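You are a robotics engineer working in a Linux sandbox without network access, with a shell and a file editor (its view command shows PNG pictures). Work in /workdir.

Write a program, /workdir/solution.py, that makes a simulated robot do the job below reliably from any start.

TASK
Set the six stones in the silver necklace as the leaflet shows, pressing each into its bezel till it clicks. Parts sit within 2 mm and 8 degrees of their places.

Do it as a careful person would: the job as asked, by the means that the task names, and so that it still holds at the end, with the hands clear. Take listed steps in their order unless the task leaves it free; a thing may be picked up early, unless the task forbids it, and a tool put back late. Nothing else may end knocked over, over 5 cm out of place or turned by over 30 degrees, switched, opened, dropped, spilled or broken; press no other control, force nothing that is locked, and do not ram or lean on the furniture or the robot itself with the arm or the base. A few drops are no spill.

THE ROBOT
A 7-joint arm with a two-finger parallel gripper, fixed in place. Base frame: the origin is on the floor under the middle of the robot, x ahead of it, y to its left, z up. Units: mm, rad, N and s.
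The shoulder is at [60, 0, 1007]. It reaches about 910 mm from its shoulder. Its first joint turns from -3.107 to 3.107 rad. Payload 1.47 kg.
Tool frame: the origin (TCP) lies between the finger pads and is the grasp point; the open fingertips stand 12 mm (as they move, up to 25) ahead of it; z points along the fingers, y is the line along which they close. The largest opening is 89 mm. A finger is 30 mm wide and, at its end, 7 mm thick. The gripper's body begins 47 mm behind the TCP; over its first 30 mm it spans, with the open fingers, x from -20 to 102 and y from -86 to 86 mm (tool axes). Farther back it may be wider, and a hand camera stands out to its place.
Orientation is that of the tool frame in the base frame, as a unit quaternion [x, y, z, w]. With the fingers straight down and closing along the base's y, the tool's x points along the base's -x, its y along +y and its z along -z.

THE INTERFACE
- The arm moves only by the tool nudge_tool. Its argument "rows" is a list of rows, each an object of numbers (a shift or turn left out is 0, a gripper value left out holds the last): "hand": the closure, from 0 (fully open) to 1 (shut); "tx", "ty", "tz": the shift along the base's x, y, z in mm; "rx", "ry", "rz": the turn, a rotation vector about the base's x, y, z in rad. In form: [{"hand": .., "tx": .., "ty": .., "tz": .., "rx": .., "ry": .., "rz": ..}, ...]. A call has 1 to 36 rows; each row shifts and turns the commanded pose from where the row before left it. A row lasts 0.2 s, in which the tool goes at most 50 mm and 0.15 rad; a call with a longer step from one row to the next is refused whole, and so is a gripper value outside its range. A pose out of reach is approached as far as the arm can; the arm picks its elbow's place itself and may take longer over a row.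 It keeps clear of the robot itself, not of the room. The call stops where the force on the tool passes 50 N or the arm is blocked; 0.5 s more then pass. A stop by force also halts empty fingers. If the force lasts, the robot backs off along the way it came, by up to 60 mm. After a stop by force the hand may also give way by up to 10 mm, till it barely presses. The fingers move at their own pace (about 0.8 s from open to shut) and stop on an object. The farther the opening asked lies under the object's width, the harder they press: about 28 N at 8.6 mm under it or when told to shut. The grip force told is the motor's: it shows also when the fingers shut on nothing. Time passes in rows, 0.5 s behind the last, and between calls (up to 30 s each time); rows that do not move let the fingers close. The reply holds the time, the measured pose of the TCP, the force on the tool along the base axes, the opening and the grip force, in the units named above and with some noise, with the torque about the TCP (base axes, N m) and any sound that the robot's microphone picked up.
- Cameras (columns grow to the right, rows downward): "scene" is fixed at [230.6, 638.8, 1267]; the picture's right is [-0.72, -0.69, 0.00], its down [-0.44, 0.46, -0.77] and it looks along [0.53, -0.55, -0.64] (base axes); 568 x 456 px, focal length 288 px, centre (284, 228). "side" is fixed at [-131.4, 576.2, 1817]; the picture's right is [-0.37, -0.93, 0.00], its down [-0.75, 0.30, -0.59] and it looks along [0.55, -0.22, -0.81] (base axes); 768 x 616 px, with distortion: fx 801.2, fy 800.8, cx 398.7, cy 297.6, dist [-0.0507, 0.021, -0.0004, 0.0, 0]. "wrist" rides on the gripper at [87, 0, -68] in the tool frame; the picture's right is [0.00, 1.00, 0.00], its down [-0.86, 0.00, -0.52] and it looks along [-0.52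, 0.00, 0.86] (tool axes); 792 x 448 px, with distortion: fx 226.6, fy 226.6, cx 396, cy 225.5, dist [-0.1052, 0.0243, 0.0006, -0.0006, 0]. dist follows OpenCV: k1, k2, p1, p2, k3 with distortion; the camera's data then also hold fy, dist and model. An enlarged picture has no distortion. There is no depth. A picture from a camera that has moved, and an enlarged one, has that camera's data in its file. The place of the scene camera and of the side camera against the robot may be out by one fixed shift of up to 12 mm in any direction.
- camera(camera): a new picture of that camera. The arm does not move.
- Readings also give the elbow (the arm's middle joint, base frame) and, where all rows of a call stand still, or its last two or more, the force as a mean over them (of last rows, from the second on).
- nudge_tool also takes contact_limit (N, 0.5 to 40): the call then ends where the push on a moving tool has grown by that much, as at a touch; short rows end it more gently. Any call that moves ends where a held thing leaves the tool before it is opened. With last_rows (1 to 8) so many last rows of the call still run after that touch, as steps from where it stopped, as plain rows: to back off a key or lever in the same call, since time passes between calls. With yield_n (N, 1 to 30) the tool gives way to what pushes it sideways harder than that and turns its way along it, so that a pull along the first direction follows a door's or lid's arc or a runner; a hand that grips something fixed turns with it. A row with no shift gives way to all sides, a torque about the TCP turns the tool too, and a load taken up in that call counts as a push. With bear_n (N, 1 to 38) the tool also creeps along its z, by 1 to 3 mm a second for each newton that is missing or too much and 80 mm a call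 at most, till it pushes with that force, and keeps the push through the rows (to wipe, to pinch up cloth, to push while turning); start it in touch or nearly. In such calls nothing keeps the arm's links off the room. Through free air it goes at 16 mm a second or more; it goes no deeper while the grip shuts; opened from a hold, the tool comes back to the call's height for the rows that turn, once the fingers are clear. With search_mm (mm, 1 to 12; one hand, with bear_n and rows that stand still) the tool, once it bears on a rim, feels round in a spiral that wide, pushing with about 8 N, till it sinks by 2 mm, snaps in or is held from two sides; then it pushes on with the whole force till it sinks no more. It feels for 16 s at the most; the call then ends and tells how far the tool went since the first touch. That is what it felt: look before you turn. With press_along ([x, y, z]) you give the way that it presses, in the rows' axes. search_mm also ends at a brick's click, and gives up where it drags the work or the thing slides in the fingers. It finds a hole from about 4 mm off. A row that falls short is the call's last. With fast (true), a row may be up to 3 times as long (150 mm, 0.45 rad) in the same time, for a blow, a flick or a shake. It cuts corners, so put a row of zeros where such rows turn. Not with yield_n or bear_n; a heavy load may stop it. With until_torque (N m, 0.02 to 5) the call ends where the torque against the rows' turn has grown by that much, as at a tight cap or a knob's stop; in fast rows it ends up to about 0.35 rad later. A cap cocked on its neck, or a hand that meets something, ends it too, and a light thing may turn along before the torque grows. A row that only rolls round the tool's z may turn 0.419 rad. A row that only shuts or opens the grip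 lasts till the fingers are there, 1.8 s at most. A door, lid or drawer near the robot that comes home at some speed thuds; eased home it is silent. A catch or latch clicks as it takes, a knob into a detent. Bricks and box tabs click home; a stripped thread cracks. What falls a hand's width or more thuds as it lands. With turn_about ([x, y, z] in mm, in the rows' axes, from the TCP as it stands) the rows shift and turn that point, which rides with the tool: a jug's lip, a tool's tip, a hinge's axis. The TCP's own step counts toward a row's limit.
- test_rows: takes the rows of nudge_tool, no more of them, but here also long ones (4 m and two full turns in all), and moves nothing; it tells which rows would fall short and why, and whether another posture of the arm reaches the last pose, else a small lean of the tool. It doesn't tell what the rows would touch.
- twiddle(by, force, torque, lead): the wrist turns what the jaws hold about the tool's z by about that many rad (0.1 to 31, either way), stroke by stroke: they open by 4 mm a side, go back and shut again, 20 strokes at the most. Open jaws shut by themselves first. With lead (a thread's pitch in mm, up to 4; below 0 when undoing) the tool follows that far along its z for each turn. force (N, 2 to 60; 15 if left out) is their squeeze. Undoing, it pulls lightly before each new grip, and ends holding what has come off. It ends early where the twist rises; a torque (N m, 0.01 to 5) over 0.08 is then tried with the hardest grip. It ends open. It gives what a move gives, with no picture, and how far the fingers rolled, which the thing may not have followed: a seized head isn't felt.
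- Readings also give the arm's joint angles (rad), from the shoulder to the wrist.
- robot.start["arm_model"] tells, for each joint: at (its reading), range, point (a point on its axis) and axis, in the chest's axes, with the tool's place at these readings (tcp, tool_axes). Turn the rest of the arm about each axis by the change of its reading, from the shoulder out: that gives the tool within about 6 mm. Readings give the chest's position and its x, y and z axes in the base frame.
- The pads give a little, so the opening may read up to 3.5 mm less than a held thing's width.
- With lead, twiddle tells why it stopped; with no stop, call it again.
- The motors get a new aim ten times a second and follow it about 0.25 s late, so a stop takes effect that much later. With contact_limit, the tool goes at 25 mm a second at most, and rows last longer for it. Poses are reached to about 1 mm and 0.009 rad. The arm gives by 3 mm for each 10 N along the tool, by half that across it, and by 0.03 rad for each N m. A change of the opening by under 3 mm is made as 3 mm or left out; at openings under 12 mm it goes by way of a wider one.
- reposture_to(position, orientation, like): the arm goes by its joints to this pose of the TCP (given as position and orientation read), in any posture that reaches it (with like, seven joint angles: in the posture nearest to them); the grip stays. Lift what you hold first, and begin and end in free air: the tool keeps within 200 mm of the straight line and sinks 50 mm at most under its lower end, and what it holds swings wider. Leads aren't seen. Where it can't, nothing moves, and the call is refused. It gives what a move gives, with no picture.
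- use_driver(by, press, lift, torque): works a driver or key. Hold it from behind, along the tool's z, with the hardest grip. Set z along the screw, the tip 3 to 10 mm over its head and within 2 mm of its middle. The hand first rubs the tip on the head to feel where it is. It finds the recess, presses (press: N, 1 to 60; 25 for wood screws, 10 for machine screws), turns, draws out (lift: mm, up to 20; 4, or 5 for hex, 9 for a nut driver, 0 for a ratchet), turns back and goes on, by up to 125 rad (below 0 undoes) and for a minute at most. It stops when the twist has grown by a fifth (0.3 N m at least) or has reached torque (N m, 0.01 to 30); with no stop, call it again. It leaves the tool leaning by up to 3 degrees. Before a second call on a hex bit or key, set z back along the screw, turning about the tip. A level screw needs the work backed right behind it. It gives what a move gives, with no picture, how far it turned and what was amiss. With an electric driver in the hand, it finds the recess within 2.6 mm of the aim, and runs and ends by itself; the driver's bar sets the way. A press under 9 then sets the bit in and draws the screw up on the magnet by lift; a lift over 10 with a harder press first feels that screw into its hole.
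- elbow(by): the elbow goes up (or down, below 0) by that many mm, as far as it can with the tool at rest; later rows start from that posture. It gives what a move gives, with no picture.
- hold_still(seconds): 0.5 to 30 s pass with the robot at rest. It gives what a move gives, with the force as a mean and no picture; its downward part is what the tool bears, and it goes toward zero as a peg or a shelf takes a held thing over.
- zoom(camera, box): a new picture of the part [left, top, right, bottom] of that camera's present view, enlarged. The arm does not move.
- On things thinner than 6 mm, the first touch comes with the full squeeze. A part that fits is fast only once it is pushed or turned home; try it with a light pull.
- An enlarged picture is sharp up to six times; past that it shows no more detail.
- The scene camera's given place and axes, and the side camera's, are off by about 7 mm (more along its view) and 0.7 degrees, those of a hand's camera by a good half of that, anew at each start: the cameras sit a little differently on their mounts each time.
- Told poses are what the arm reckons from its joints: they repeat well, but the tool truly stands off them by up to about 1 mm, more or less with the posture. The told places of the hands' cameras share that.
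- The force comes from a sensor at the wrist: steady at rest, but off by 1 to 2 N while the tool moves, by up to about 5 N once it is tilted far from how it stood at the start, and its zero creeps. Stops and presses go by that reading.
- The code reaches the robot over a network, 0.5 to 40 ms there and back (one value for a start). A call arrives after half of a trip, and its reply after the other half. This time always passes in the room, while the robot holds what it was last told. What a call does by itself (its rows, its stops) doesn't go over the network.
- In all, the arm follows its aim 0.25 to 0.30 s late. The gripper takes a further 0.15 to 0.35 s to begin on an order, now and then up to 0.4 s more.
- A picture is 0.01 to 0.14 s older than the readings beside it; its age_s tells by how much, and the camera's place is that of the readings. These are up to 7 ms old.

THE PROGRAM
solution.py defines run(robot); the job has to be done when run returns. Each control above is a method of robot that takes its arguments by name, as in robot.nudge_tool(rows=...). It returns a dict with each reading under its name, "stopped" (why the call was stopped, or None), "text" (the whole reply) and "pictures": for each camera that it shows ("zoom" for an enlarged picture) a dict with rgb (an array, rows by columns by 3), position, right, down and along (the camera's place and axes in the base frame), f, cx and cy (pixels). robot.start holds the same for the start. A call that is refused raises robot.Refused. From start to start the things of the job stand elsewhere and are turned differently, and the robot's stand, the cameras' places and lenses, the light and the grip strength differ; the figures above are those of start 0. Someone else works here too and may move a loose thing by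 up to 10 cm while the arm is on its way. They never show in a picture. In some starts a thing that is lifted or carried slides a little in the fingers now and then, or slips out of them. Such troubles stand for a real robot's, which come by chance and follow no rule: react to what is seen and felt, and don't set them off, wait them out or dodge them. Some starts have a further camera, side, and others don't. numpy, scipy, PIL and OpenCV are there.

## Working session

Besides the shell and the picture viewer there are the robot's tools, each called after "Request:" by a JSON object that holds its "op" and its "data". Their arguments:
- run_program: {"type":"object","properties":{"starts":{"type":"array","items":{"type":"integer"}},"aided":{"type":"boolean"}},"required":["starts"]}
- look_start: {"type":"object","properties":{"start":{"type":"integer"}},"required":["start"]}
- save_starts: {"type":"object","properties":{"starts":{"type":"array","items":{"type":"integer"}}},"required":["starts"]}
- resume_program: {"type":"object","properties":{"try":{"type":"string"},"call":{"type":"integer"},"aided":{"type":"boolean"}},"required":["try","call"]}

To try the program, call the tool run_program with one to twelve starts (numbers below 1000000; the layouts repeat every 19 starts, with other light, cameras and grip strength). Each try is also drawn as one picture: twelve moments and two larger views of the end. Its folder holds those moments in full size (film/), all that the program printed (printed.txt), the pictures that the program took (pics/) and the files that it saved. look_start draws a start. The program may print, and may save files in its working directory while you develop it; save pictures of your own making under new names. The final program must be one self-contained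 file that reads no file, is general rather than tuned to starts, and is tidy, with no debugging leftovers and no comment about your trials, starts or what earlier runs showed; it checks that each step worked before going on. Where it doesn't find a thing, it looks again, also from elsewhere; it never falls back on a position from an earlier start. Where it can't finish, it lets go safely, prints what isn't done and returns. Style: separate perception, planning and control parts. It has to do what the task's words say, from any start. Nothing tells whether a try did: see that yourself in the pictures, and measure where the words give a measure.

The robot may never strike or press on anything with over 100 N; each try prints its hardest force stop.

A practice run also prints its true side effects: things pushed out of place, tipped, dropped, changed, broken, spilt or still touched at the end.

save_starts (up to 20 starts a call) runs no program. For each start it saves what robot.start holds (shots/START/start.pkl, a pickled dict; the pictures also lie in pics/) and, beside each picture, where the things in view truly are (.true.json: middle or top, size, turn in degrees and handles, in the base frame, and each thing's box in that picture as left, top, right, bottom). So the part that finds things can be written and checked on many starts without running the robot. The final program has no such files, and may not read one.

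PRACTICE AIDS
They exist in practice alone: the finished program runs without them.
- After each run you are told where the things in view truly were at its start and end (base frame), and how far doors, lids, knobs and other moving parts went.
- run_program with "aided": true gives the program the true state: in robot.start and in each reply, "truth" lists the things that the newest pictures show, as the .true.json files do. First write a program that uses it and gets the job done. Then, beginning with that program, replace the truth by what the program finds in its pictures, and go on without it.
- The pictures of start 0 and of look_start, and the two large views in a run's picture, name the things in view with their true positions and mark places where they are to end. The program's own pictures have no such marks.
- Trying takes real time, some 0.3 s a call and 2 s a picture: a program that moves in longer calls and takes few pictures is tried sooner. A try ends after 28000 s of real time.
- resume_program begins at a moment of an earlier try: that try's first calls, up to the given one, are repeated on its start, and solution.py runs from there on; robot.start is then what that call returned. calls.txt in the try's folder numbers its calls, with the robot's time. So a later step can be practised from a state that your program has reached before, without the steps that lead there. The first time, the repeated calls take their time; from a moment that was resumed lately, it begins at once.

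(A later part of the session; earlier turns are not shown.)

View /workdir/v/m.png

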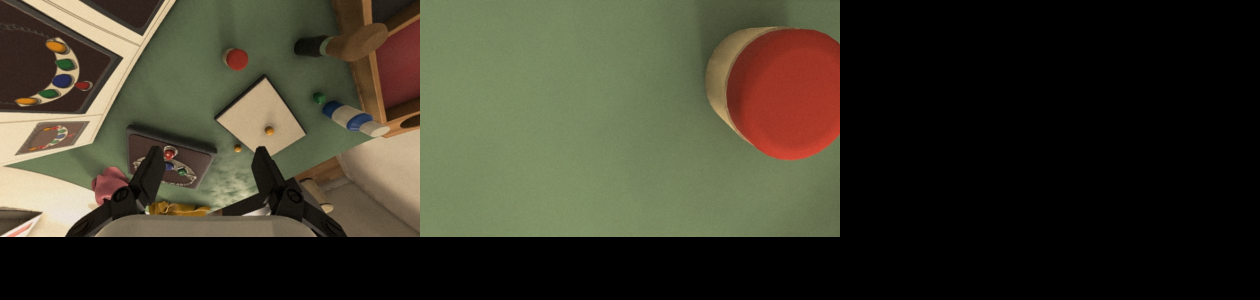

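```bash
cd /workdir && wc -l src/*.py && cat src/f_plan.py
```

```text
  302 src/a_models.py
  237 src/b_percept.py
  158 src/c_stones.py
   91 src/d_survey.py
   60 src/e_bench.py
  493 src/f_plan.py
  112 src/g_control.py
  447 src/h_job.py
 1900 total
# ======================================================================
# Planning
# ======================================================================
# A stance is a pose of the tool with its jaws closing level: the TCP's x, y and z, the heading of the
# hand's camera side, and the pitch, which lifts that side. Most functions take many stances at once.

FULL_OPENING = 88.8
FINGER_HALF = 15.0
CAMERA_PLACE = np.array([87.0, 0.0, -68.0])
CAMERA_AXES = np.array([[0.0, 1.0, 0.0], [-0.856, 0.0, -0.518], [-0.518, 0.0, 0.856]]).T


def tool_axes(stances):
    (cos_h, cos_p), (sin_h, sin_p) = (np.moveaxis(f(stances[..., 3:]), -1, 0) for f in (np.cos, np.sin))
    return np.stack([np.stack([cos_p * cos_h, cos_p * sin_h, sin_p], -1),
                     np.stack([sin_h, -cos_h, np.zeros_like(cos_h)], -1),
                     np.stack([sin_p * cos_h, sin_p * sin_h, -cos_p], -1)], -1)


def tool_pose(stance):
    return Pose(stance[:3], tool_axes(stance))


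def placed(stances, points):
    """Where points of the tool frame are in these stances."""
    return points @ np.swapaxes(tool_axes(stances), -1, -2) + stances[..., None, :3]


def stances_with(point, at, headings, pitches):
    """The stances that bring a point of the tool frame to a place."""
    angles = np.stack(np.broadcast_arrays(headings, pitches), -1)
    axes = tool_axes(np.concatenate([np.zeros(angles.shape[:-1] + (3,)), angles], -1))
    return np.concatenate([at - np.einsum("...ij,...j->...i", axes, point), angles], -1)


def raised(stances, by):
    return stances + np.array([0, 0, by, 0, 0])


def combinations_of(*choices):
    return [a.ravel() for a in np.meshgrid(*choices, indexing="ij")]


def finger_length(opening):
    """How far the fingertips stand ahead of the TCP."""
    return np.interp(opening, (0, 20, 35, 50, 89), (24.9, 25.7, 25.0, 23.2, 12.0))


def make_hand():
    """Points on the hand as rows of x, y, z, the room that each needs, and how it moves with the jaws."""
    def part(xs, ys, zs, room, inner=0.0, outer=0.0, tip=0.0):
        return [(x, side * y, z, room, side * inner, side * outer, tip)
                for x in xs for y in ys for z in zs for side in (1, -1)]

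    edge, ends = np.linspace(-FINGER_HALF, FINGER_HALF, 9), (-FINGER_HALF, FINGER_HALF)
    rows = part(edge, (0,), (0,), 0, inner=0.5, tip=1) + part(edge, (3.5, 7), (0,), 0, outer=0.5, tip=1)
    rows += part(ends, (0, 7), (-5,), 0, outer=0.5, tip=1) + part(ends, (0,), (-10, -18, -26), 0, outer=0.5, tip=1)
    rows += part(edge[::2], (12.5,), (-10, -18, -26), 0, outer=0.5, tip=1)
    for z in np.linspace(-10, -60, 9):                       # the fingers' links
        y = np.interp(-z, (10, 42), (14, 50))
        rows += part(np.linspace(-20, 20, 5), (y,), (z,), 3, outer=0.5)
        rows += part((-20, 20), np.arange(y - 11, 0, -11)[:3], (z,), 3, outer=0.5)
    rows += part((-11, 0, 11), (6, 19, 32), (-48,), 5)       # the body
    for x, z in ((22, -48), (24, -61), (26, -75), (28, -88), (30, -100), (33, -128), (37, -155)):
        rows += part((-x, x), np.linspace(6, 52, 5), (z,), 5) + part((-x / 2, 0, x / 2), (52,), (z,), 5)
    rows += part((77, 94, 111), (7, 21), (-68, -85, -101), 4) + part((42, 60), (10,), (-85,), 5)     # the camera
    rows += part((-42, -56), (6, 18), (-86, -104, -123), 4)
    return np.array(rows)


HAND = make_hand()


def hand_points(narrowest, widest):
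    """The hand's points in the tool frame, with all that the fingers sweep between two openings."""
    narrowest, widest = (np.asarray(w, float)[..., None] for w in (narrowest, widest))
    y = HAND[:, 1] + HAND[:, 4] * narrowest + HAND[:, 5] * widest
    return np.stack(np.broadcast_arrays(HAND[:, 0], y, HAND[:, 2] + HAND[:, 6] * finger_length(narrowest)), -1)


def by_cost(prior, surcharge, batch=80):
    """Yields (cost, index), cheapest first. The surcharge is worked out only where it can matter."""
    order = np.argsort(prior)[:np.isfinite(prior).sum()]
    waiting = []
    for start in range(0, len(order), batch):
        part = order[start:start + batch]
        waiting = sorted(waiting + list(zip(prior[part] + surcharge(part), part)))
        bound = prior[order[start + batch]] if start + batch < len(order) else 1e9
        while waiting and waiting[0][0] <= bound:
            yield waiting.pop(0)


class Reach:
    """Which stances the arm takes with its elbow up and its last joint clear of its stops."""
    UPPER_ARM, FOREARM, WRIST_BACK, WRIST_ASIDE, THICKNESS = 297.7, 351.2, 247.0, 76.0, 50.0

    def __init__(self, shoulder):
        self.shoulder = shoulder

    def radius(self, places):
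        return np.linalg.norm(places[..., :2] - self.shoulder[:2], axis=-1)

    def outward(self, places):
        return np.arctan2(places[..., 1] - self.shoulder[1], places[..., 0] - self.shoulder[0])

    def spin(self, stances):
        return stances[..., 3] - self.outward(stances)

    def unwound(self, stances):
        """The same poses, with the headings that the last joint comes to without a full turn."""
        stances = stances.copy()
        stances[..., 3] = self.outward(stances) + wrap(self.spin(stances))
        return stances

    def eased(self, stance):
        """The stance, shifted toward or away from the robot to where the hand can turn any way."""
        radius = self.radius(stance)
        return stance + np.r_[(np.clip(radius, 390, 580) - radius) * level(self.outward(stance)), 0, 0]

    def joints(self, stances):
        """The end of the hand's axis, the wrist and the elbow."""
        along = tool_axes(stances)[..., 2]
        end = wrist = stances[..., :3] - self.WRIST_BACK * along
        for _ in range(4):
            span = np.linalg.norm(wrist - self.shoulder, axis=-1, keepdims=True)
            line = (wrist - self.shoulder) / span
            ahead = (span ** 2 + self.UPPER_ARM ** 2 - self.FOREARM ** 2) / (2 * span)
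            rise = np.sqrt(np.maximum(self.UPPER_ARM ** 2 - ahead ** 2, 0))
            elbow = self.shoulder + ahead * line + rise * unit(UP - line[..., 2:] * line)
            back = elbow - wrist
            wrist = end + self.WRIST_ASIDE * unit(back - along * (back * along).sum(-1, keepdims=True))
        return end, wrist, elbow

    def allows(self, stances):
        end, wrist, elbow = self.joints(stances)
        axes = tool_axes(stances)
        aside = np.einsum("...i,...ij->...j", end - wrist, axes)
        twist = np.arctan2(aside[..., 1], aside[..., 0])
        span = np.linalg.norm(wrist - self.shoulder, axis=-1)
        straight = (unit(wrist - elbow) * axes[..., 2]).sum(-1) > np.cos(28 * DEG)
        return ((span < 641) & (self.radius(wrist) > 215) & ~straight
                & (np.abs(twist) < 152 * DEG) & (np.abs(twist - self.spin(stances)) < 75 * DEG))

    def points(self, stances):
        """Points on the undersides of the wrist and the forearm."""
        end, wrist, elbow = self.joints(stances)
        middles = [0.8 * end + 0.2 * stances[..., :3], end, wrist, 0.7 * wrist + 0.3 * elbow]
        ways = np.array([-UP] + [unit(level(i * np.pi / 4) - UP * (i % 2)) for i in range(8)])
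        return np.concatenate([middle[..., None, :] + self.THICKNESS * ways for middle in middles], -2)


@dataclass
class Grip:
    """A way to take a stone."""
    stance: np.ndarray
    width: float
    opening: float
    stone: Stone

    @cached_property
    def held(self):
        """The stone in the tool frame."""
        return Stone(self.stone.cut, tool_pose(self.stance).inverse() @ self.stone.pose)

    def as_made(self, place):
        """The grip that results with the TCP at this place; the jaws centre the stone."""
        miss = tool_pose(self.stance).local(place) * [1, 0, 1]
        return Grip(np.r_[tool_pose(self.stance).apply(miss), self.stance[3:]], self.width, self.opening, self.stone)


@dataclass
class Move:
    """A stone's way from where it lies to where it is let go."""
    grip: Grip
    release: np.ndarray
    cost: float
    crowding: float          # the part of the cost that comes from things near the hand


def pinch(stone, hand_heading):
    """Where jaws of that heading meet a stone, and the cost of their being askew; or None.

    For each jaw it gives the best point to hold and the two ends of the line along which it touches.
    """
    across = level(hand_heading - np.pi / 2) @ stone.pose.R
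    slant = np.arcsin(min(abs(across[2]), 1.0))
    if slant > 68 * DEG:
        return stone.pose.apply(np.outer((1, -1), UP) * STONE_HEIGHT / 2)[None], 0.3 + (np.pi / 2 - slant)
    if slant > 25 * DEG:
        return None
    across, outline = unit(across[:2]), stone.cut.outline
    weights = np.exp(np.outer((1, -1), outline @ across) / 0.2)
    feet = weights @ outline / weights.sum(1, keepdims=True)
    best = (1 + np.clip(2 * stone.pose.R[2, 2], -1, 1)) / 2
    touch = [at_height(feet, share * STONE_WALL - STONE_HEIGHT / 2) for share in (best, 0.1, 0.9)]
    return stone.pose.apply(np.array(touch)), 1.5 * slant + 1.2 * angle_between(feet[0] - feet[1], across)


class Planner:
    """Chooses stances and routes that keep clear of what stands on the bench."""
    PITCHES = np.array([-40, -33, -29, -25, -21, -12, 0, 12, 18, 24, 35, 45, 55, 62, 66]) * DEG
    ALL_ROUND = np.arange(0, 360, 15) * DEG
    RELEASE_GAP = 6.0        # the jaws open by this much to let go
    PUSH_LENGTH = 35.0
    ROUTE_ROOM = 10.0
    CEILING = 235.0          # over the table

    def __init__(self, reach, bench, without=None):
        self.reach, self.bench = reach, bench
        self.ground = bench.ground
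        self.tall, self.small = (Ground(-1e4, slabs) for slabs in bench.obstacles(without))
        self.everything = self.ground.plus(self.tall.slabs + self.small.slabs)

    def body(self, stances, tool_points):
        """The points of the hand, of what it holds and of the forearm, and the room that each needs."""
        arm = self.reach.points(stances)
        room = np.r_[HAND[:, 3], np.zeros(tool_points.shape[-2] - len(HAND)), np.full(arm.shape[-2], 10.0)]
        return np.concatenate([placed(stances, tool_points), arm], -2), room

    def crowding(self, stances, narrowest, widest, extra_room=0.0):
        """A cost for coming near things; infinite where the hand would run into one."""
        points, room = self.body(stances, hand_points(narrowest, widest))
        ground, tall, small = ((things.distance(points) - room).min(-1) - extra_room
                               for things in (self.ground, self.tall, self.small))
        cost = 0.025 * np.maximum(7 - tall, 0) ** 2 + 0.15 * np.maximum(3 - small, 0) + 0.3 * np.maximum(1.3 - ground, 0)
        return np.where((ground < 0.6) | (tall < -7.5), np.inf, cost)

    def effort(self, stances, start):
        """A small cost for turning the hand far; infinite out of reach."""
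        cost = 0.02 * np.abs(stances[..., 3] - start[..., 3]) + 0.1 * np.maximum(np.abs(self.reach.spin(stances)) - 2.2, 0)
        return np.where(self.reach.allows(stances), cost, np.inf)

    # ---- Routes ----

    def route(self, start, goal, opening, held=None):
        """Stances that lead straight up, across as low as is clear, and straight down; or None."""
        tool_points = hand_points(opening, opening)
        if held is not None:
            tool_points = np.vstack([tool_points, held.points[::3]])

        def upright(stance):
            return stance * [1, 1, 1, 1, 0]

        first, last = self.reach.eased(start), self.reach.eased(goal)
        middle = self.reach.eased(upright(first + last) / 2)
        for via in ([], [upright(start), upright(goal)], [first, last], [upright(start), middle, upright(goal)],
                    [first, upright(first), middle, upright(last), last]):
            path = self.lifted(spaced([start] + via + [goal], 24.0, 0.14), tool_points)
            allowed = self.reach.allows(path)
            highest = max(self.ground.table_z + self.CEILING, start[2] + 1)
            if allowed[allowed.argmax():].all() and path[:, 2].max() <= highest:
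                return np.vstack([path[:1], path[:1], path, path[-1:], path[-1:], goal])
        return None

    def lift_to_clear(self, stances, tool_points, margin):
        """How far these stances have to be raised for the hand to clear everything by a margin."""
        points, room = self.body(stances, tool_points)
        return (self.everything.height(points, room + margin) + room + margin - points[..., 2]).max(-1)

    def lifted(self, path, tool_points):
        """The path raised to the lowest arch that clears everything."""
        lift = self.lift_to_clear(path, tool_points, self.ROUTE_ROOM)
        needed = np.maximum(path[:, 2], ndimage.maximum_filter1d(path[:, 2] + lift, 3))
        index = np.arange(len(path))
        chords = [np.interp(index, (a, b), needed[[a, b]], -np.inf, -np.inf) for a in index for b in index[a + 1:]]
        path[:, 2] = np.max(chords + [needed], 0)
        return path

    # ---- Places to look from ----

    def lookouts(self, target, height, slant, bearings, start):
        """For each bearing, the best stance that puts the camera there with the target in sight, and its cost."""
        eye_z = self.ground.table_z + height
        found = []
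        for bearing in bearings:
            eye = at_height(target + level(bearing) * np.tan(slant) * (eye_z - target[2]), eye_z)
            offsets, pitches = combinations_of(np.array([0, 35, -35, 70, -70, 110, -110, 145, -145, 180]) * DEG,
                                               np.array([0, 15, 30]) * DEG)
            stances = self.reach.unwound(stances_with(CAMERA_PLACE, eye, bearing + offsets, pitches))
            sight = (target - eye) @ tool_axes(stances) @ CAMERA_AXES
            right, down = sight[:, :2].T / np.maximum(sight[:, 2], 1e-3)
            shown = (np.abs(right) < 1.0) & (down > -0.7) & (down < np.where(np.abs(right) < 0.2, 0.3, 0.05))
            ray = target + np.linspace(0.15, 0.9, 16)[:, None] * (eye - target)
            hidden = np.maximum(14 - self.everything.distance(ray[1:]).min(), 0) / 10
            prior = np.where(shown, self.effort(stances, start) + 0.1 * np.abs(offsets) + 0.3 * pitches + hidden, np.inf)
            best = next(by_cost(prior, lambda i: self.crowding(stances[i], FULL_OPENING, FULL_OPENING, 12.0), 4), None)
            if best:
                found.append((bearing, stances[best[1]], best[0]))
        return found

    def views_from_above(self, target, height, start):
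        """Stances for a view from nearly straight above, the best first."""
        bearings = start[3] + np.arange(0, 360, 60) * DEG
        return [c[1] for c in sorted(self.lookouts(target, height, 6 * DEG, bearings, start), key=lambda c: c[2])]

    def views_all_round(self, target, height, slant, count, start, offset):
        """Stances for views from all sides, in the order to take them."""
        def cost(choice):
            apart = [abs(wrap(a[0] - b[0])) for a, b in itertools.combinations(choice, 2)]
            return sum(c[2] for c in choice) + np.sum(1.5 / np.array(apart))

        bearings = self.reach.outward(target) + offset + np.arange(0, 360, 30) * DEG
        around = self.lookouts(target, height, slant, bearings, start)
        around = min(itertools.combinations(around, min(count, len(around))), key=cost)
        stances = sorted((c[1] for c in around), key=lambda stance: stance[3])
        return stances[::-1] if stances and abs(stances[-1][3] - start[3]) < abs(stances[0][3] - start[3]) else stances

    # ---- Taking stones and letting them go ----

    def grips(self, stone, headings, pitches, shifts, depths, failed):
        """All ways to take the stone with these choices: stances, widths, openings and first costs."""
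        parts = [np.zeros((0, 8))]
        for hand_heading in headings:
            touch, skew = pinch(stone, hand_heading) or (None, None)
            if touch is None:
                continue
            across = level(hand_heading - np.pi / 2)
            extent = stone.points @ across
            width, length = np.ptp(extent), finger_length(np.ptp(extent))
            middle = touch[0].mean(0)
            middle += across * ((extent.max() + extent.min()) / 2 - middle @ across)
            pitch, shift, depth, gap = combinations_of(pitches, shifts, depths, (12.0, 5.0))
            stances = stances_with(np.stack([shift, 0 * shift, length - depth], -1), middle, hand_heading, pitch)
            on_pads = (touch[:, None] - stances[:, None, :3]) @ tool_axes(stances)
            bites = np.minimum(length - on_pads[..., 2], FINGER_HALF - np.abs(on_pads[..., 0])).min(-1)
            overhang = np.abs(((stone.pose.p - stances[:, :3]) * tool_axes(stances)[..., 0]).sum(1)) - 12.0
            cost = (skew + 0.12 * np.maximum(4 - bites[0], 0) + 0.2 * np.maximum(overhang, 0) + 0.006 * np.abs(shift)
                    + 0.03 * (12 - gap))
            usable = (bites.max(0) > 2.2) & (stances[:, 2] - fingers_below(pitch, width) > self.ground.table_z + 0.6)
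            parts.append(np.column_stack([stances, np.full(len(gap), width), width + gap, cost])[usable])
        table = np.vstack(parts)
        stances = self.reach.unwound(table[:, :5])
        for earlier in failed:
            table[:, 7] += 0.7 * (np.abs(stances - earlier) < [20, 20, 20, 0.4, 0.3]).all(1)
        return stances, table[:, 5], table[:, 6], table[:, 7]

    def moves(self, stone, grips, start, release_for):
        """The cheapest few moves with unlike grips."""
        stances, widths, openings, prior = grips
        prior = prior + self.effort(stances, start)
        moves, tried = [], set()
        for cost, i in by_cost(prior, lambda part: self.crowding(stances[part], widths[part], openings[part])):
            kind = round(stances[i, 3], 2), round(stances[i, 4] * 4)
            if kind not in tried:
                tried.add(kind)
                grip = Grip(stances[i], widths[i], openings[i], stone)
                moves += [Move(grip, release, cost + extra, cost - prior[i]) for extra, release in release_for(grip)]
            if len(moves) >= 10 or len(tried) >= 16:
                break
        return sorted(moves, key=lambda move: move.cost)

    def setting_moves(self, stone, bezel, start, failed):
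        """Ways to carry an upright stone into its bezel."""
        yaw = heading(stone.pose.R[:, 0])
        headings = [yaw + angle + side for angle in stone.cut.grip_angles for side in (np.pi / 2, -np.pi / 2)]
        stances, widths, openings, prior = self.grips(stone, headings, np.array([0, 12, 24]) * DEG,
                                                      (0, 4, -4, 8, -8, 11.5, -11.5), (4.0, 2.8), failed)
        grips = stances, widths, openings, prior + 3 * stances[:, 4]
        return self.moves(stone, grips, start, lambda grip: self.seatings(grip, bezel, grip.stance)[:1])

    def seatings(self, grip, bezel, start):
        """The stances that lay a held stone in its bezel, as (cost, stance), cheapest first."""
        seat, count = bezel.seat(self.bench.block), bezel.cut.symmetry or 24
        turns = heading(seat.R[:, 0]) - heading(grip.stone.pose.R[:, 0]) + np.arange(count) * 2 * np.pi / count
        stances = self.reach.unwound(stances_with(grip.held.pose.p, seat.p, grip.stance[3] + turns, grip.stance[4]))
        costs = self.effort(stances, start) + self.crowding(raised(stances, 1.0), grip.width, grip.width + self.RELEASE_GAP)
        return [(costs[i], stances[i]) for i in np.argsort(costs) if np.isfinite(costs[i])]

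    def turning_moves(self, stone, start, failed):
        """Ways to lay a stone down in a roomy place, as near to upright as the wrist can turn it."""
        axis = stone.pose.R[:, 2]
        base = heading(axis) if abs(axis[2]) < 0.99 else heading(stone.pose.R[:, 0])
        stances, widths, openings, prior = self.grips(stone, base + self.ALL_ROUND, self.PITCHES,
                                                      np.arange(-15, 16, 2.5), (2.6, 3.3, 4.0, 6.5), failed)
        held = (stone.points[::4] - stances[:, None, :3]) @ tool_axes(stances)
        hope = np.min([self.landing(stone.cut, held, axis @ tool_axes(stances), widths, pitch) for pitch in self.PITCHES], 0)
        grips = stances, widths, openings, prior + hope + 0.05 * np.abs(stances[:, 4])

        def release_for(grip):
            return list(itertools.islice(self.releases(grip, grip.stance), 1))

        return self.moves(stone, grips, start, release_for)

    @staticmethod
    def landing(cut, points, axis, width, pitch):
        """The cost of letting a stone go at that pitch: the turns that it will still need, and its fall.

        The stone's points and axis are in the tool frame. On its side a stone stays only if it is set
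        down gently; else it rolls on to its dome.
        """
        up = np.array([np.sin(pitch), 0.0, -np.cos(pitch)])
        tilt = np.arccos(np.clip(axis @ up, -1, 1)) / DEG
        heights = points @ up
        fall = np.maximum(heights.min(-1) + fingers_below(pitch, width) + 0.8, 0)
        on_end = np.maximum(np.ptp(heights, axis=-1) - cut.width(cut.grip_angles[0]) - 1.5, 0)
        teeters = np.minimum(0.25 * fall + 0.1 * on_end, 0.8) * (np.abs(tilt - 80) < 25)
        turns = np.interp(tilt, (0, 30, 42, 55, 65, 82, 91, 96, 101, 108, 170),
                          (0, 0.12, 0.25, 0.7, 1.9, 1.9, 1.35, 1.35, 1.9, 3.0, 2.9))
        return turns + teeters + 0.04 * fall + 0.05 * abs(pitch)

    def releases(self, grip, start):
        """Yields (cost beyond the best pitch's, stance) for laying a held stone down, cheapest first."""
        held = grip.held
        spots, spot_costs = self.roomy_spots
        landings = np.array([self.landing(held.cut, held.points, held.pose.R[:, 2], grip.width, p) for p in self.PITCHES])
        below = np.array([max(-(held.points @ [np.sin(p), 0, -np.cos(p)]).min(), fingers_below(p, grip.width))
                          for p in self.PITCHES])
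        spot, headings, pitch = combinations_of(np.arange(len(spots)), self.ALL_ROUND, np.arange(len(self.PITCHES)))
        stances = self.reach.unwound(stances_with(held.pose.p, spots[spot], headings, self.PITCHES[pitch]))
        stances[:, 2] = spots[spot, 2] + below[pitch]
        sideways = np.abs(np.abs(self.reach.spin(stances)) - np.pi / 2)
        prior = (landings[pitch] - landings.min() + spot_costs[spot] + self.effort(stances, start) + 0.05 * sideways
                 + 0.001 * np.linalg.norm(stances[:, :2] - start[:2], axis=1))
        if held.cut.symmetry == 1:
            prior += (landings[pitch] < 1.0) * 0.25 * np.maximum(self.turn_to_come(held, stances) - 0.7, 0)
        for cost, i in by_cost(prior, lambda part: self.crowding(raised(stances[part], 1.5), grip.width, grip.width + 12), 40):
            yield cost, stances[i]

    def turn_to_come(self, held, stances):
        """How far the wrist will have to turn a stone that is let go in these stances, to fit its bezel."""
        block = self.bench.block
        yaws = heading((tool_axes(stances) @ held.pose.R[:, 0]).T) - self.reach.outward(stances)
        return np.abs(wrap(heading(block.R[:, 0]) - self.reach.outward(block.p) - yaws))

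    @cached_property
    def roomy_spots(self):
        """Level places on the table or the pad with room all round, and a cost for each."""
        grid = Grid(self.bench.middle, 330, 6.0)
        heights = self.everything.height(grid.xy)
        room = np.max([-grid.outside(np.abs(heights - z) < 0.5)
                       for z in (self.ground.table_z, self.ground.table_z + PAD_HEIGHT)], 0)
        edge = -self.bench.clutter.grid.read(self.bench.clutter.grid.outside(self.bench.clutter.table), grid.xy)
        cost = (0.02 * np.maximum(55 - room, 0) + 0.03 * np.maximum(90 - edge, 0)
                + 0.004 * np.maximum(np.abs(self.reach.radius(grid.xy) - 500) - 100, 0)
                + 0.003 * np.maximum(np.linalg.norm(grid.xy - self.bench.middle[:2], axis=-1) - 180, 0))
        cost[room < 22] = np.inf
        spots, costs = [], []
        while len(spots) < 14 and np.isfinite(cost.min()):
            best = np.unravel_index((cost - 0.001 * room).argmin(), cost.shape)
            spots.append(at_height(grid.xy[best], heights[best]))
            costs.append(cost[best])
            cost[np.linalg.norm(grid.xy - grid.xy[best], axis=-1) < 40] = np.inf
        return np.reshape(spots, (-1, 3)), np.array(costs)

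    # ---- Work with the shut fingertips ----

    def poke(self, point, start):
        """The best stance for pressing on a point, or None."""
        headings, pitches = combinations_of(start[3] + self.ALL_ROUND, np.array([0, 12, 24]) * DEG)
        tips = np.stack([-FINGER_HALF * np.sign(pitches), 0 * pitches, finger_length(0 * pitches)], -1)
        stances = self.reach.unwound(stances_with(tips, point, headings, pitches))
        best = next(by_cost(self.effort(stances, start) + 3 * pitches,
                            lambda part: self.crowding(raised(stances[part], 3.0), 0.0, 0.0), 6), None)
        return best and stances[best[1]]

    def pushes(self, stone, start):
        """Yields ways to push a stone out of a tight place with a finger's back: (first, last, crowding)."""
        headings, pitches, sides, offsets = combinations_of(
            start[3] + self.ALL_ROUND, np.array([0, 12, 18, 24, 35]) * DEG, (1, -1), (0, 5, -5, 9, -9, 12.5, -12.5))
        stances = stances_with(np.stack([offsets, 0 * offsets, finger_length(0 * offsets)], -1), stone.pose.p, headings, pitches)
        bottom = stone.points[:, 2].min()
        stances[:, 2] = bottom + 2.0 + fingers_below(pitches, 0.0)
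        ways = tool_axes(stances)[..., 1] * sides[:, None]
        behind = ((stone.pose.p - stone.points) @ ways.T).max(0) + 14.0
        first, last = (self.reach.unwound(stances + np.pad(ways * run[:, None], ((0, 0), (0, 2))))
                       for run in (-behind, 6.0 + self.PUSH_LENGTH - behind))
        track = stone.pose.p + ways[:, None] * np.linspace(0.35, 1.0, 5)[:, None] * self.PUSH_LENGTH
        usable = ((self.everything.height(track, 0.7 * stone.cut.radius).max(1) < bottom + 2.0)
                  & ((offsets + FINGER_HALF) * np.sin(pitches) < 7.5))
        cramp = 0.01 * np.abs(self.reach.radius(track[:, -1]) - 500) - 0.03 * self.tall.distance(track[:, -1], far=100.0)
        prior = self.effort(first, start) + self.effort(last, start) + cramp + pitches + 0.02 * np.abs(offsets)

        def crowding(part):
            return self.crowding(np.linspace(first[part], last[part], 4), 0.0, 0.0).max(0)

        for cost, i in by_cost(np.where(usable, prior, np.inf), crowding, 40):
            yield first[i], last[i], cost - prior[i]


def fingers_below(pitch, opening):
    """How far the fingers' lowest corner is under the TCP."""
    return finger_length(opening) * np.cos(pitch) + FINGER_HALF * np.abs(np.sin(pitch))


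def spaced(stances, step, swing):
    """The stances with more between them, so that no shift or turn is longer than these."""
    path = [stances[0]]
    for a, b in zip(stances, stances[1:]):
        count = max(np.linalg.norm((b - a)[:3]) / step, np.linalg.norm((b - a)[3:]) / swing, 1)
        path += list(np.linspace(a, b, int(np.ceil(count)) + 1)[1:])
```

```bash
cd /workdir && cat src/g_control.py
```

```text
# ======================================================================
# Control
# ======================================================================

class Setback(Exception):
    """A step did not go as planned."""


class Arm:
    """The robot's arm, gripper and hand camera. Every move starts from the measured pose."""
    SQUEEZE = 9.0            # the opening asked lies this far under a stone's width

    def __init__(self, robot):
        self.robot, self.reading = robot, robot.start
        chest = Pose(np.array(robot.start["chest position"], float), np.array(robot.start["chest axes"], float).T)
        self.reach = Reach(chest.apply(np.array(robot.start["arm_model"]["point"][1], float)))
        self.clicks = 0

    @property
    def pose(self):
        return Pose(np.array(self.reading["position"], float), Rotation.from_quat(self.reading["orientation"]).as_matrix())

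    @property
    def stance(self):
        pose = self.pose
        wound = self.reach.outward(pose.p) - self.reading["joint angles"][6]
        return np.r_[pose.p, wound + wrap(heading(pose.R[:, 1]) + np.pi / 2 - wound), np.arctan2(pose.R[2, 0], -pose.R[2, 2])]

    @property
    def opening(self):
        return self.reading["gripper_width"]

    def holds(self, width):
        return abs(self.opening - width) < 4.5 and self.reading["grip_force"] > 8.0

    def call(self, control, **arguments):
        try:
            reply = getattr(self.robot, control)(**arguments)
        except self.robot.Refused as refusal:
            raise Setback(f"{control} was refused ({refusal})") from refusal
        self.clicks += any(word in str(reply.get("heard", "")) for word in ("snap", "click"))
        return reply

    def nudge(self, rows, **options):
        """Runs the rows, and gives the reason if they were stopped."""
        for first in range(0, len(rows), 36):
            self.reading = self.call("nudge_tool", rows=rows[first:first + 36], **options)
            if self.reading["stopped"]:
                break
        return self.reading["stopped"]

    def rows_through(self, stances):
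        poses = [self.pose] + [tool_pose(stance) for stance in stances]
        return [dict(zip(("tx", "ty", "tz", "rx", "ry", "rz"), map(float, np.r_[b.p - a.p, rotvec_of(b.R @ a.R.T)])))
                for a, b in zip(poses, poses[1:])]

    def can_follow(self, path):
        """Whether the arm would pass through all these stances."""
        picks = np.unique(np.linspace(0, len(path) - 1, 36).round().astype(int))
        return "fall short" not in self.call("test_rows", rows=self.rows_through(path[picks]))["text"]

    def follow(self, path):
        stopped = self.nudge(self.rows_through(spaced([self.stance] + list(path), 40.0, 0.145)[1:]) + [{}])
        if stopped or np.linalg.norm(self.pose.p - path[-1][:3]) > 12:
            raise Setback(f"a move was cut short ({stopped or 'out of reach'})")

    def rise(self, by):
        self.nudge([{"tz": by / np.ceil(by / 12)}] * int(np.ceil(by / 12)) + [{}])

    def lower(self, stance, beyond=0.0, step=2.0):
        """Lines up over a stance and goes down to it and `beyond`, but stops at a touch.

        Gives how far above the stance the tool stayed.
        """
        here, goal = self.stance, raised(stance, -beyond)
        rows = self.rows_through(spaced([here, np.r_[goal[:2], here[2], goal[3:]], goal], step, 0.05)[1:])
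        if np.abs(here - goal)[3:].max() < 0.012:
            rows = [{key: row[key] for key in ("tx", "ty", "tz")} for row in rows]
        self.nudge(rows + [{}], contact_limit=2.5)
        return self.pose.p[2] - stance[2]

    def open_to(self, opening):
        self.nudge([{"hand": float(np.clip(1 - opening / FULL_OPENING, 0, 1))}])

    def grasp(self, width):
        self.open_to(width - self.SQUEEZE)
        self.nudge([{}])

    def feel_for_hole(self):
        self.nudge([{}] * 4, bear_n=6, search_mm=4, press_along=[0, 0, -1])

    def bear_down(self, force):
        self.nudge([{}] * 7, bear_n=force, press_along=[0, 0, -1])

    def tug(self):
        """Lifts what is held with a light pull. Tells whether it came along."""
        return not self.nudge([{"tz": 1.0}] * 8 + [{}], contact_limit=4.0)

    def slide(self, shift):
        """Moves level, but stops at anything that does not give way."""
        self.nudge([{"tx": shift[0] / 16, "ty": shift[1] / 16}] * 16 + [{}], contact_limit=3.0)

    def raise_elbow(self):
        self.reading = self.call("elbow", by=300)

    def picture(self):
        return self.call("camera", camera="wrist")["pictures"]["wrist"]

    def enlarged(self, box):
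        return self.call("zoom", camera="wrist", box=box)["pictures"]["zoom"]
```

```bash
cd /workdir && cat src/h_job.py
```

```text
# ======================================================================
# The job
# ======================================================================

@dataclass
class Progress:
    """What has been tried with the stone at hand, so that the same thing is not tried for ever."""
    near: np.ndarray                                  # where the stone should be
    clicks: int                                       # the clicks that were heard before it was begun
    duds: list = field(default_factory=list)          # places where a close look was of no use
    alarms: list = field(default_factory=list)        # places from which the stone seemed to have gone
    failed_grips: list = field(default_factory=list)
    failed_bezels: list = field(default_factory=list)
    pressed_again: bool = False
    put_off: int = 0                                  # how often it was moved to a better place though upright
    pushes: int = 0


def count_near(places, place, reach):
    return sum(np.linalg.norm((other - place)[:2]) < reach for other in places)


class Job:
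    TRIES = 28               # for each stone
    HOVER = 9.0              # the height from which a stone is lowered into its bezel
    MISHAPS = (Setback, ValueError, IndexError, cv2.error)

    def __init__(self, robot):
        self.arm = Arm(robot)
        self.start_views = {name: View(picture) for name, picture in robot.start["pictures"].items()}
        self.lens = View(robot.start["pictures"]["wrist"])
        self.lens_on_tool = self.arm.pose.inverse() @ self.lens.told
        self.mount, self.bench, self.planner = np.zeros(6), None, None
        self.progress, self.grip = None, None

    # ---- Looking ----

    def wide_view(self):
        return View(self.arm.picture(), self.mount)

    def close_view(self, target, half):
        """An enlarged view of what lies within `half` of the target."""
        self.lens.pose = self.arm.pose @ self.lens_on_tool
        reach = max(half * self.lens.focal[0] / self.lens.pose.local(target)[2], 37.0)
        size = np.array(self.lens.rgb.shape[1::-1])
        middle = np.clip(self.lens.project(target), 30, size - 30)
        box = np.r_[np.maximum(middle - reach, 0), np.minimum(middle + reach, size)]
        return View(self.arm.enlarged([int(edge) for edge in box]), self.mount)

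    def replan(self, without=None):
        self.planner = Planner(self.arm.reach, self.bench, without)

    def travel(self, goal, held=None):
        """Goes to a stance. Where there is little room, the last of the way down is felt."""
        path = self.planner.route(self.arm.stance, goal, self.arm.opening, held)
        if path is None or not self.arm.can_follow(path):
            raise Setback("no clear way")
        lift = self.planner.lift_to_clear(goal, hand_points(self.arm.opening, self.arm.opening), 4.0)
        if lift < 4.0:
            return self.arm.follow(path)
        self.arm.follow(np.vstack([path[:-1], raised(goal, lift)]))
        if self.arm.lower(goal) > 2.0:
            raise Setback("the hand met something on the way down")

    def visit(self, stances, opening=FULL_OPENING):
        """Goes to each stance that it can get to, and yields there."""
        self.arm.open_to(opening)
        for stance in stances:
            try:
                self.travel(stance)
            except Setback:
                continue
            yield stance

    def find_block(self):
        """A rough pose of the block: from the first pictures, else from a sweep, and checked from above."""
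        def places():
            guesses = sorted((g for view in self.start_views.values() for g in block_guesses(view)), key=lambda g: -g[0])
            for _, guess in guesses[:3]:
                yield guess.p + UP * 175 - 60 * level(self.arm.reach.outward(guess.p))
            for bearing in np.array([20, 50, 80, -10, -40]) * DEG:
                yield at_height(self.arm.reach.shoulder + 420 * level(bearing), start[2])

        start = self.arm.stance
        for place in places():
            here, outward = self.arm.stance, self.arm.reach.outward(place)
            spin = np.clip(self.arm.reach.spin(here), -2.0, 2.0)
            self.arm.follow([np.r_[here[:2], place[2], here[3] - self.arm.reach.spin(here) + spin, 0.0],
                             np.r_[place, outward + spin, 0.2]])
            for _, guess in block_guesses(self.wide_view())[:1]:
                return guess
        raise Setback("the necklace's block was not found")

    def get_bearings(self):
        """Finds the block, the table's height and how the camera truly sits on the hand."""
        self.arm.open_to(FULL_OPENING)
        self.arm.raise_elbow()
        block = self.find_block()
        outward = self.arm.reach.outward(block.p)
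        place = block.p + UP * 165 - 30 * level(outward)
        way = np.sign(self.arm.reach.spin(self.arm.stance)) or 1.0
        wide, close = [], []
        for spin, pitch in ((125, 0), (45, 22), (-45, 0), (-125, 22)):
            self.arm.follow([np.r_[place, outward + way * spin * DEG, pitch * DEG]])
            wide.append(self.wide_view())
            close.append(self.close_view(block.p, 115))
        block, self.mount, share = calibrate(close, block, height_known=False)
        if share < 0.55:
            raise Setback("the block's outline was not clear")
        for view in wide:
            view.remount(self.mount)
        self.bench = Bench(block, wide)
        self.bench.update(wide, block.p, 440)
        self.replan()

        heights = []
        for side in (-way, way):
            spot = block.apply(np.array([45.0 * side, -50.0, 0.0]))
            stance = self.planner.poke(spot, np.r_[spot, outward + side * 1.4, 0.0])
            for above in self.visit([] if stance is None else [raised(stance, 20.0)], 0.0):
                close.append(self.wide_view())
                heights.append(self.arm.lower(raised(above, -20.0), 6.0))
                self.arm.rise(20.0)
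        heights = [height for height in heights if abs(height) < 4.5]
        if not heights:
            raise Setback("the block's top was not felt where it was seen")
        self.bench.block, self.mount, share = calibrate(close, block.shifted(UP * np.mean(heights)), height_known=True)
        if share < 0.35:
            raise Setback("the block's outline was not clear")
        self.replan()

    def survey(self, target, offset=0.0):
        """Looks the table over round a place."""
        self.arm.raise_elbow()
        stances = self.planner.views_all_round(target, 255.0, 30 * DEG, 4, self.arm.stance, offset)
        views = [self.wide_view() for _ in self.visit(stances)]
        if len(views) < 2:
            raise Setback("no place to look from")
        self.bench.update(views, target, 330 if len(views) > 3 else 120)
        self.replan()

    def inspect(self, sighting, offset):
        """Looks at a sighting from above and from three sides. Gives the stone, or None."""
        def nearest(sightings, least):
            places = [s.place for s in sightings if s.cut is cut and s.score > least and bench.is_loose(s.place)]
            return min(places, key=lambda p: np.linalg.norm(p - place), default=None)

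        cut, place, bench = sighting.cut, sighting.place, self.bench
        wide, close = [], []
        for _ in self.visit(self.planner.views_from_above(place, 195.0, self.arm.stance)):
            wide.append(self.wide_view())
            found = nearest(spot_stones(wide, bench.tint, bench.ground, place, 120), 0.4)
            place = place if found is None else found
            close.append(self.close_view(place, 28))
            break
        for _ in self.visit(self.planner.views_all_round(place, 195.0, 41 * DEG, 3, self.arm.stance, offset)):
            wide.append(self.wide_view())
            close.append(self.close_view(place, 28))
        if len(wide) < 2:
            return None
        bench.update(wide, place, 200 if len(wide) > 3 else 60)
        self.replan()
        found = nearest(bench.sightings, 0.0)
        if found is None or np.linalg.norm(found - place) > 15:
            return None
        stone = fit_stone(close, bench.tint, cut, found, bench.ground)
        fits = stone is not None and stone.misfit < 0.45 and np.linalg.norm((stone.pose.p - found)[:2]) < 12
        return stone if fits else None

    def find_stone(self, cut, attempt):
        """A loose stone of that cut; or None, after a look that may help the next time."""
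        def cost(sighting):
            return (0.2 * count_near(duds, sighting.place, 8.0) - min(sighting.score, 0.7)
                    + 0.0003 * np.linalg.norm((sighting.place - near)[:2]))

        bench, near, duds = self.bench, self.progress.near, self.progress.duds
        sighting = min((s for s in bench.sightings if s.cut is cut), key=cost, default=None)
        if sighting is not None and cost(sighting) < -0.2:
            stone = self.inspect(sighting, attempt * 10 * DEG)
            if stone is not None and (not stone.doubtful or bench.bezel_under(stone) or count_near(duds, stone.pose.p, 12)):
                return stone
            duds.append(sighting.place)
            return None
        aside = 170 * level(self.arm.reach.outward(bench.middle) + np.pi / 2)
        targets = (near, bench.middle, bench.middle + aside, near, bench.middle - aside)
        del duds[:len(duds) // 3]
        self.survey(at_height(targets[attempt % len(targets)], bench.table_z), attempt * 10 * DEG)
        return None

    # ---- Handling ----

    def choose(self, moves):
        """The first of the moves that the arm can make from here, or None."""
        for move in moves:
            grip = move.grip
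            to_stone = self.planner.route(self.arm.stance, grip.stance, grip.opening)
            to_release = self.planner.route(grip.stance, move.release, grip.width, grip.held)
            if to_stone is not None and to_release is not None and self.arm.can_follow(np.vstack([to_stone, to_release])):
                return move
        return None

    def has_gone(self, stone):
        """Looks whether the stone under the hand was moved. A second alarm at one place is not believed."""
        alarms = self.progress.alarms
        if count_near(alarms, stone.pose.p, 3.0):
            return False
        if stone_is_there(self.close_view(stone.pose.p, 28), self.bench.tint, stone, self.planner.ground):
            return False
        alarms.append(stone.pose.p)
        return True

    def take(self, grip):
        """Closes the fingers on a stone. Gives the grip as it truly came about."""
        stone, failed = grip.stone, self.progress.failed_grips
        failed.append(grip.stance)
        self.arm.open_to(grip.opening)
        clear = stone.points[:, 2].max() + 6 + fingers_below(grip.stance[4], grip.width)
        self.travel(raised(grip.stance, clear - grip.stance[2]))
        if self.has_gone(stone):
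            failed.pop()
            raise Setback("the stone is no longer where it was")
        if self.arm.lower(grip.stance, 0.2) > 1.8:
            raise Setback("the fingers met something on the way down")
        if self.arm.reading["stopped"]:
            self.arm.rise(0.6)
        grip = grip.as_made(self.arm.pose.p)
        self.arm.grasp(grip.width)
        if not self.arm.holds(grip.width):
            raise Setback("the fingers did not close on the stone")
        failed.pop()
        self.bench.forget(stone.pose.p)
        self.grip = grip
        return grip

    def push(self, stone, crowding):
        """Pushes a stone toward the open, if that crowds the hand less than given. Tells whether it tried."""
        for first, last, cost in itertools.islice(self.planner.pushes(stone, self.arm.stance), 8):
            path = self.planner.route(self.arm.stance, first, 0.0) if cost < crowding else None
            if path is not None and self.arm.can_follow(np.vstack([path, last])):
                self.progress.pushes += 1
                self.arm.open_to(0.0)
                self.travel(raised(first, 22.0))
                if self.arm.lower(first) < 2.0:
                    self.arm.slide(last - first)
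                self.arm.rise(25.0)
                self.replan()
                return True
        return False

    def check_hold(self, grip):
        if not self.arm.holds(grip.width):
            raise Setback("the stone left the fingers")

    def let_go(self, grip, gap):
        """Opens the fingers, lets the stone come to rest between them, and draws them up."""
        self.arm.open_to(grip.width + gap)
        self.arm.nudge([{}] * 3)
        self.grip = None
        self.bench.sightings.append(Sighting(grip.stone.cut, self.arm.pose.apply(grip.held.pose.p), 1.0))
        self.arm.rise(24.0)
        self.replan()

    def lay_down(self, grip, release):
        self.travel(raised(release, 7.0), grip.held)
        self.check_hold(grip)
        self.arm.lower(release, 3.0, 1.0)
        self.let_go(grip, 7.0)

    def lay_aside(self, grip):
        """Lays a held stone down at the best place that the arm can get to."""
        for _, release in itertools.islice(self.planner.releases(grip, self.arm.stance), 8):
            path = self.planner.route(self.arm.stance, release, grip.width, grip.held)
            if path is not None and self.arm.can_follow(path):
                return self.lay_down(grip, release)
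        raise Setback("no place to lay the stone down")

    def hover_over(self, grip, bezel):
        """Brings the held stone over its bezel, wherever the block now is. Gives the stance that seats it."""
        seat = None
        for _ in range(5):
            seats = self.planner.seatings(grip, bezel, self.arm.stance)
            if not seats:
                break
            if seat is not None and np.abs(seats[0][1] - seat).max() < 2.0:
                return seats[0][1]
            seat = seats[0][1]
            self.travel(raised(seat, self.HOVER), grip.held)
            self.check_hold(grip)
            block = track_block([self.wide_view()], self.bench.block)
            if block is None:
                self.arm.rise(120.0)
                block, seat = track_block([self.wide_view()], self.bench.block), None
            self.bench.block = block or self.bench.block
            self.replan(grip.stone)
        return None

    def insert(self, grip, bezel):
        """Lays the held stone in its bezel. Where it will not go in, it is laid aside instead."""
        seat = self.hover_over(grip, bezel)
        if seat is not None:
            short = self.arm.lower(seat, 0.7, 1.5)
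            if short > 1.0:
                self.arm.feel_for_hole()
                short = self.arm.pose.p[2] - seat[2]
            self.check_hold(grip)
            if short < 2.0 and np.linalg.norm((self.arm.pose.p - seat[:3])[:2]) < 5.0:
                self.let_go(grip, Planner.RELEASE_GAP)
                return True
            self.arm.rise(self.HOVER + 3)
        self.lay_aside(grip)
        return False

    def press(self, bezel, seen=False):
        """Presses the stone that lies in a bezel till it clicks, and feels whether it is home.

        Without a click, the height of its top counts only if the stone was seen to lie right.
        """
        top = bezel.seat(self.bench.block).p + UP * STONE_HEIGHT / 2
        self.bench.forget(top)
        self.replan(Stone(bezel.cut, bezel.seat(self.bench.block)))
        stance, clicks = self.planner.poke(top, self.arm.stance), self.arm.clicks
        if stance is None:
            raise Setback("the bezel is out of reach")
        self.arm.open_to(0.0)
        if (np.abs(self.arm.stance - raised(stance, 16.0)) > [13, 13, 12, 0.1, 0.1]).any():
            self.travel(raised(stance, 8.0))
        before = after = self.arm.lower(stance, 4.0, 1.5)
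        if -2.4 < before < 2.6:
            for force in (20, 27, 34):
                self.arm.bear_down(force)
                if self.arm.clicks > clicks:
                    break
            self.arm.rise(16.0)
            after = self.arm.lower(stance, 4.0, 1.5)
        self.arm.rise(16.0)
        highest = 0.3 if self.arm.clicks > self.progress.clicks else -0.8 if seen else -np.inf
        if -2.6 < after < highest:
            self.bench.filled.append(bezel)
        else:
            self.bench.sightings.append(Sighting(bezel.cut, top - UP * 5, 1.0))
        self.replan()

    def recover(self):
        """After a setback: lays down what is held, and draws the hand up."""
        grip, self.grip = self.grip, None
        if grip is not None and self.arm.holds(grip.width):
            try:
                return self.lay_aside(grip)
            except self.MISHAPS:
                here = self.arm.stance
                self.arm.lower(raised(here, self.bench.table_z + fingers_below(here[4], grip.width) - here[2]))
        if grip is not None:
            below = self.arm.pose.apply(grip.held.pose.p)
            self.bench.sightings.append(Sighting(grip.stone.cut, at_height(below, self.bench.ground.height(below) + STONE_WALL), 1.0))
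        if self.arm.opening < 60:
            self.arm.open_to(min(self.arm.opening + 10, 45))
        self.arm.rise(25.0)
        self.replan()

    # ---- The order of the work ----

    def plan_for(self, stone, bezels):
        """The move into one of the bezels, with that bezel; else the best move to an open place, with None."""
        start, failed = self.arm.stance, self.progress.failed_grips
        if stone.tilt < 6 * DEG:
            choosy = self.progress.put_off < 2
            for bezel in () if choosy and stone.doubtful else bezels:
                moves = self.planner.setting_moves(stone, bezel, start, failed)
                move = self.choose(m for m in moves if m.cost < 1.5 or not choosy)
                if move is not None:
                    return move, bezel
            self.progress.put_off += 1
        return self.choose(self.planner.turning_moves(stone, start, failed)), None

    def advance(self, stone):
        """Takes a stone one step on its way."""
        bench, progress = self.bench, self.progress
        bezels = [bezel for bezel in BEZELS if bezel.cut is stone.cut and bezel not in bench.filled]
        bezels.sort(key=progress.failed_bezels.count)
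        seat = bench.bezel_under(stone)
        if seat is not None and not progress.pressed_again:
            progress.pressed_again = True
            return self.press(seat, seen=True)
        self.replan(stone)
        move, bezel = self.plan_for(stone, bezels)
        crowding = np.inf if move is None else move.crowding
        if seat is None and crowding > 1.5 and progress.pushes < 4 and self.push(stone, crowding - 0.8):
            return
        if move is None:
            progress.duds.append(stone.pose.p)
            raise Setback("no way to take the stone")
        grip = self.take(move.grip)
        progress.pressed_again = False
        if seat is not None and not self.arm.tug():
            bench.filled.append(seat)
            self.let_go(grip, Planner.RELEASE_GAP)
        elif bezel is None:
            self.lay_down(grip, move.release)
        elif self.insert(grip, bezel):
            self.press(bezel)
        else:
            progress.failed_bezels.append(bezel)

    def set_stone(self, cut):
        """Fills one more bezel of that cut. Tells whether it did."""
        done, self.progress = len(self.bench.filled), Progress(self.bench.middle, self.arm.clicks)
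        for attempt in range(self.TRIES):
            stone = None
            try:
                stone = self.find_stone(cut, attempt)
                if stone is not None:
                    self.advance(stone)
            except self.MISHAPS as mishap:
                print(f"{cut.name}: {mishap}")
                self.recover()
            if len(self.bench.filled) > done:
                return True
            if stone is not None:
                self.progress.near = self.arm.pose.p
        return False

    def run(self):
        """Does the job, and gives the bezels that stayed empty."""
        for _ in range(4):
            try:
                self.get_bearings()
                self.survey(at_height((self.bench.pad or self.bench.block).p, self.bench.table_z))
                break
            except self.MISHAPS as mishap:
                print(f"Getting my bearings: {mishap}")
                self.arm.rise(30.0)
        else:
            return list(BEZELS)
        for bezel in BEZELS:
            if not self.set_stone(bezel.cut):
                break
        self.arm.rise(100.0)
        self.arm.open_to(FULL_OPENING)
        return [bezel for bezel in BEZELS if bezel not in self.bench.filled]


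def run(robot):
    empty = Job(robot).run()
    for bezel in empty:
        print(f"Not done: the {bezel.cut.name} stone is not set in the {bezel.name} bezel.")
    if not empty:
        print("All six stones are set.")
```

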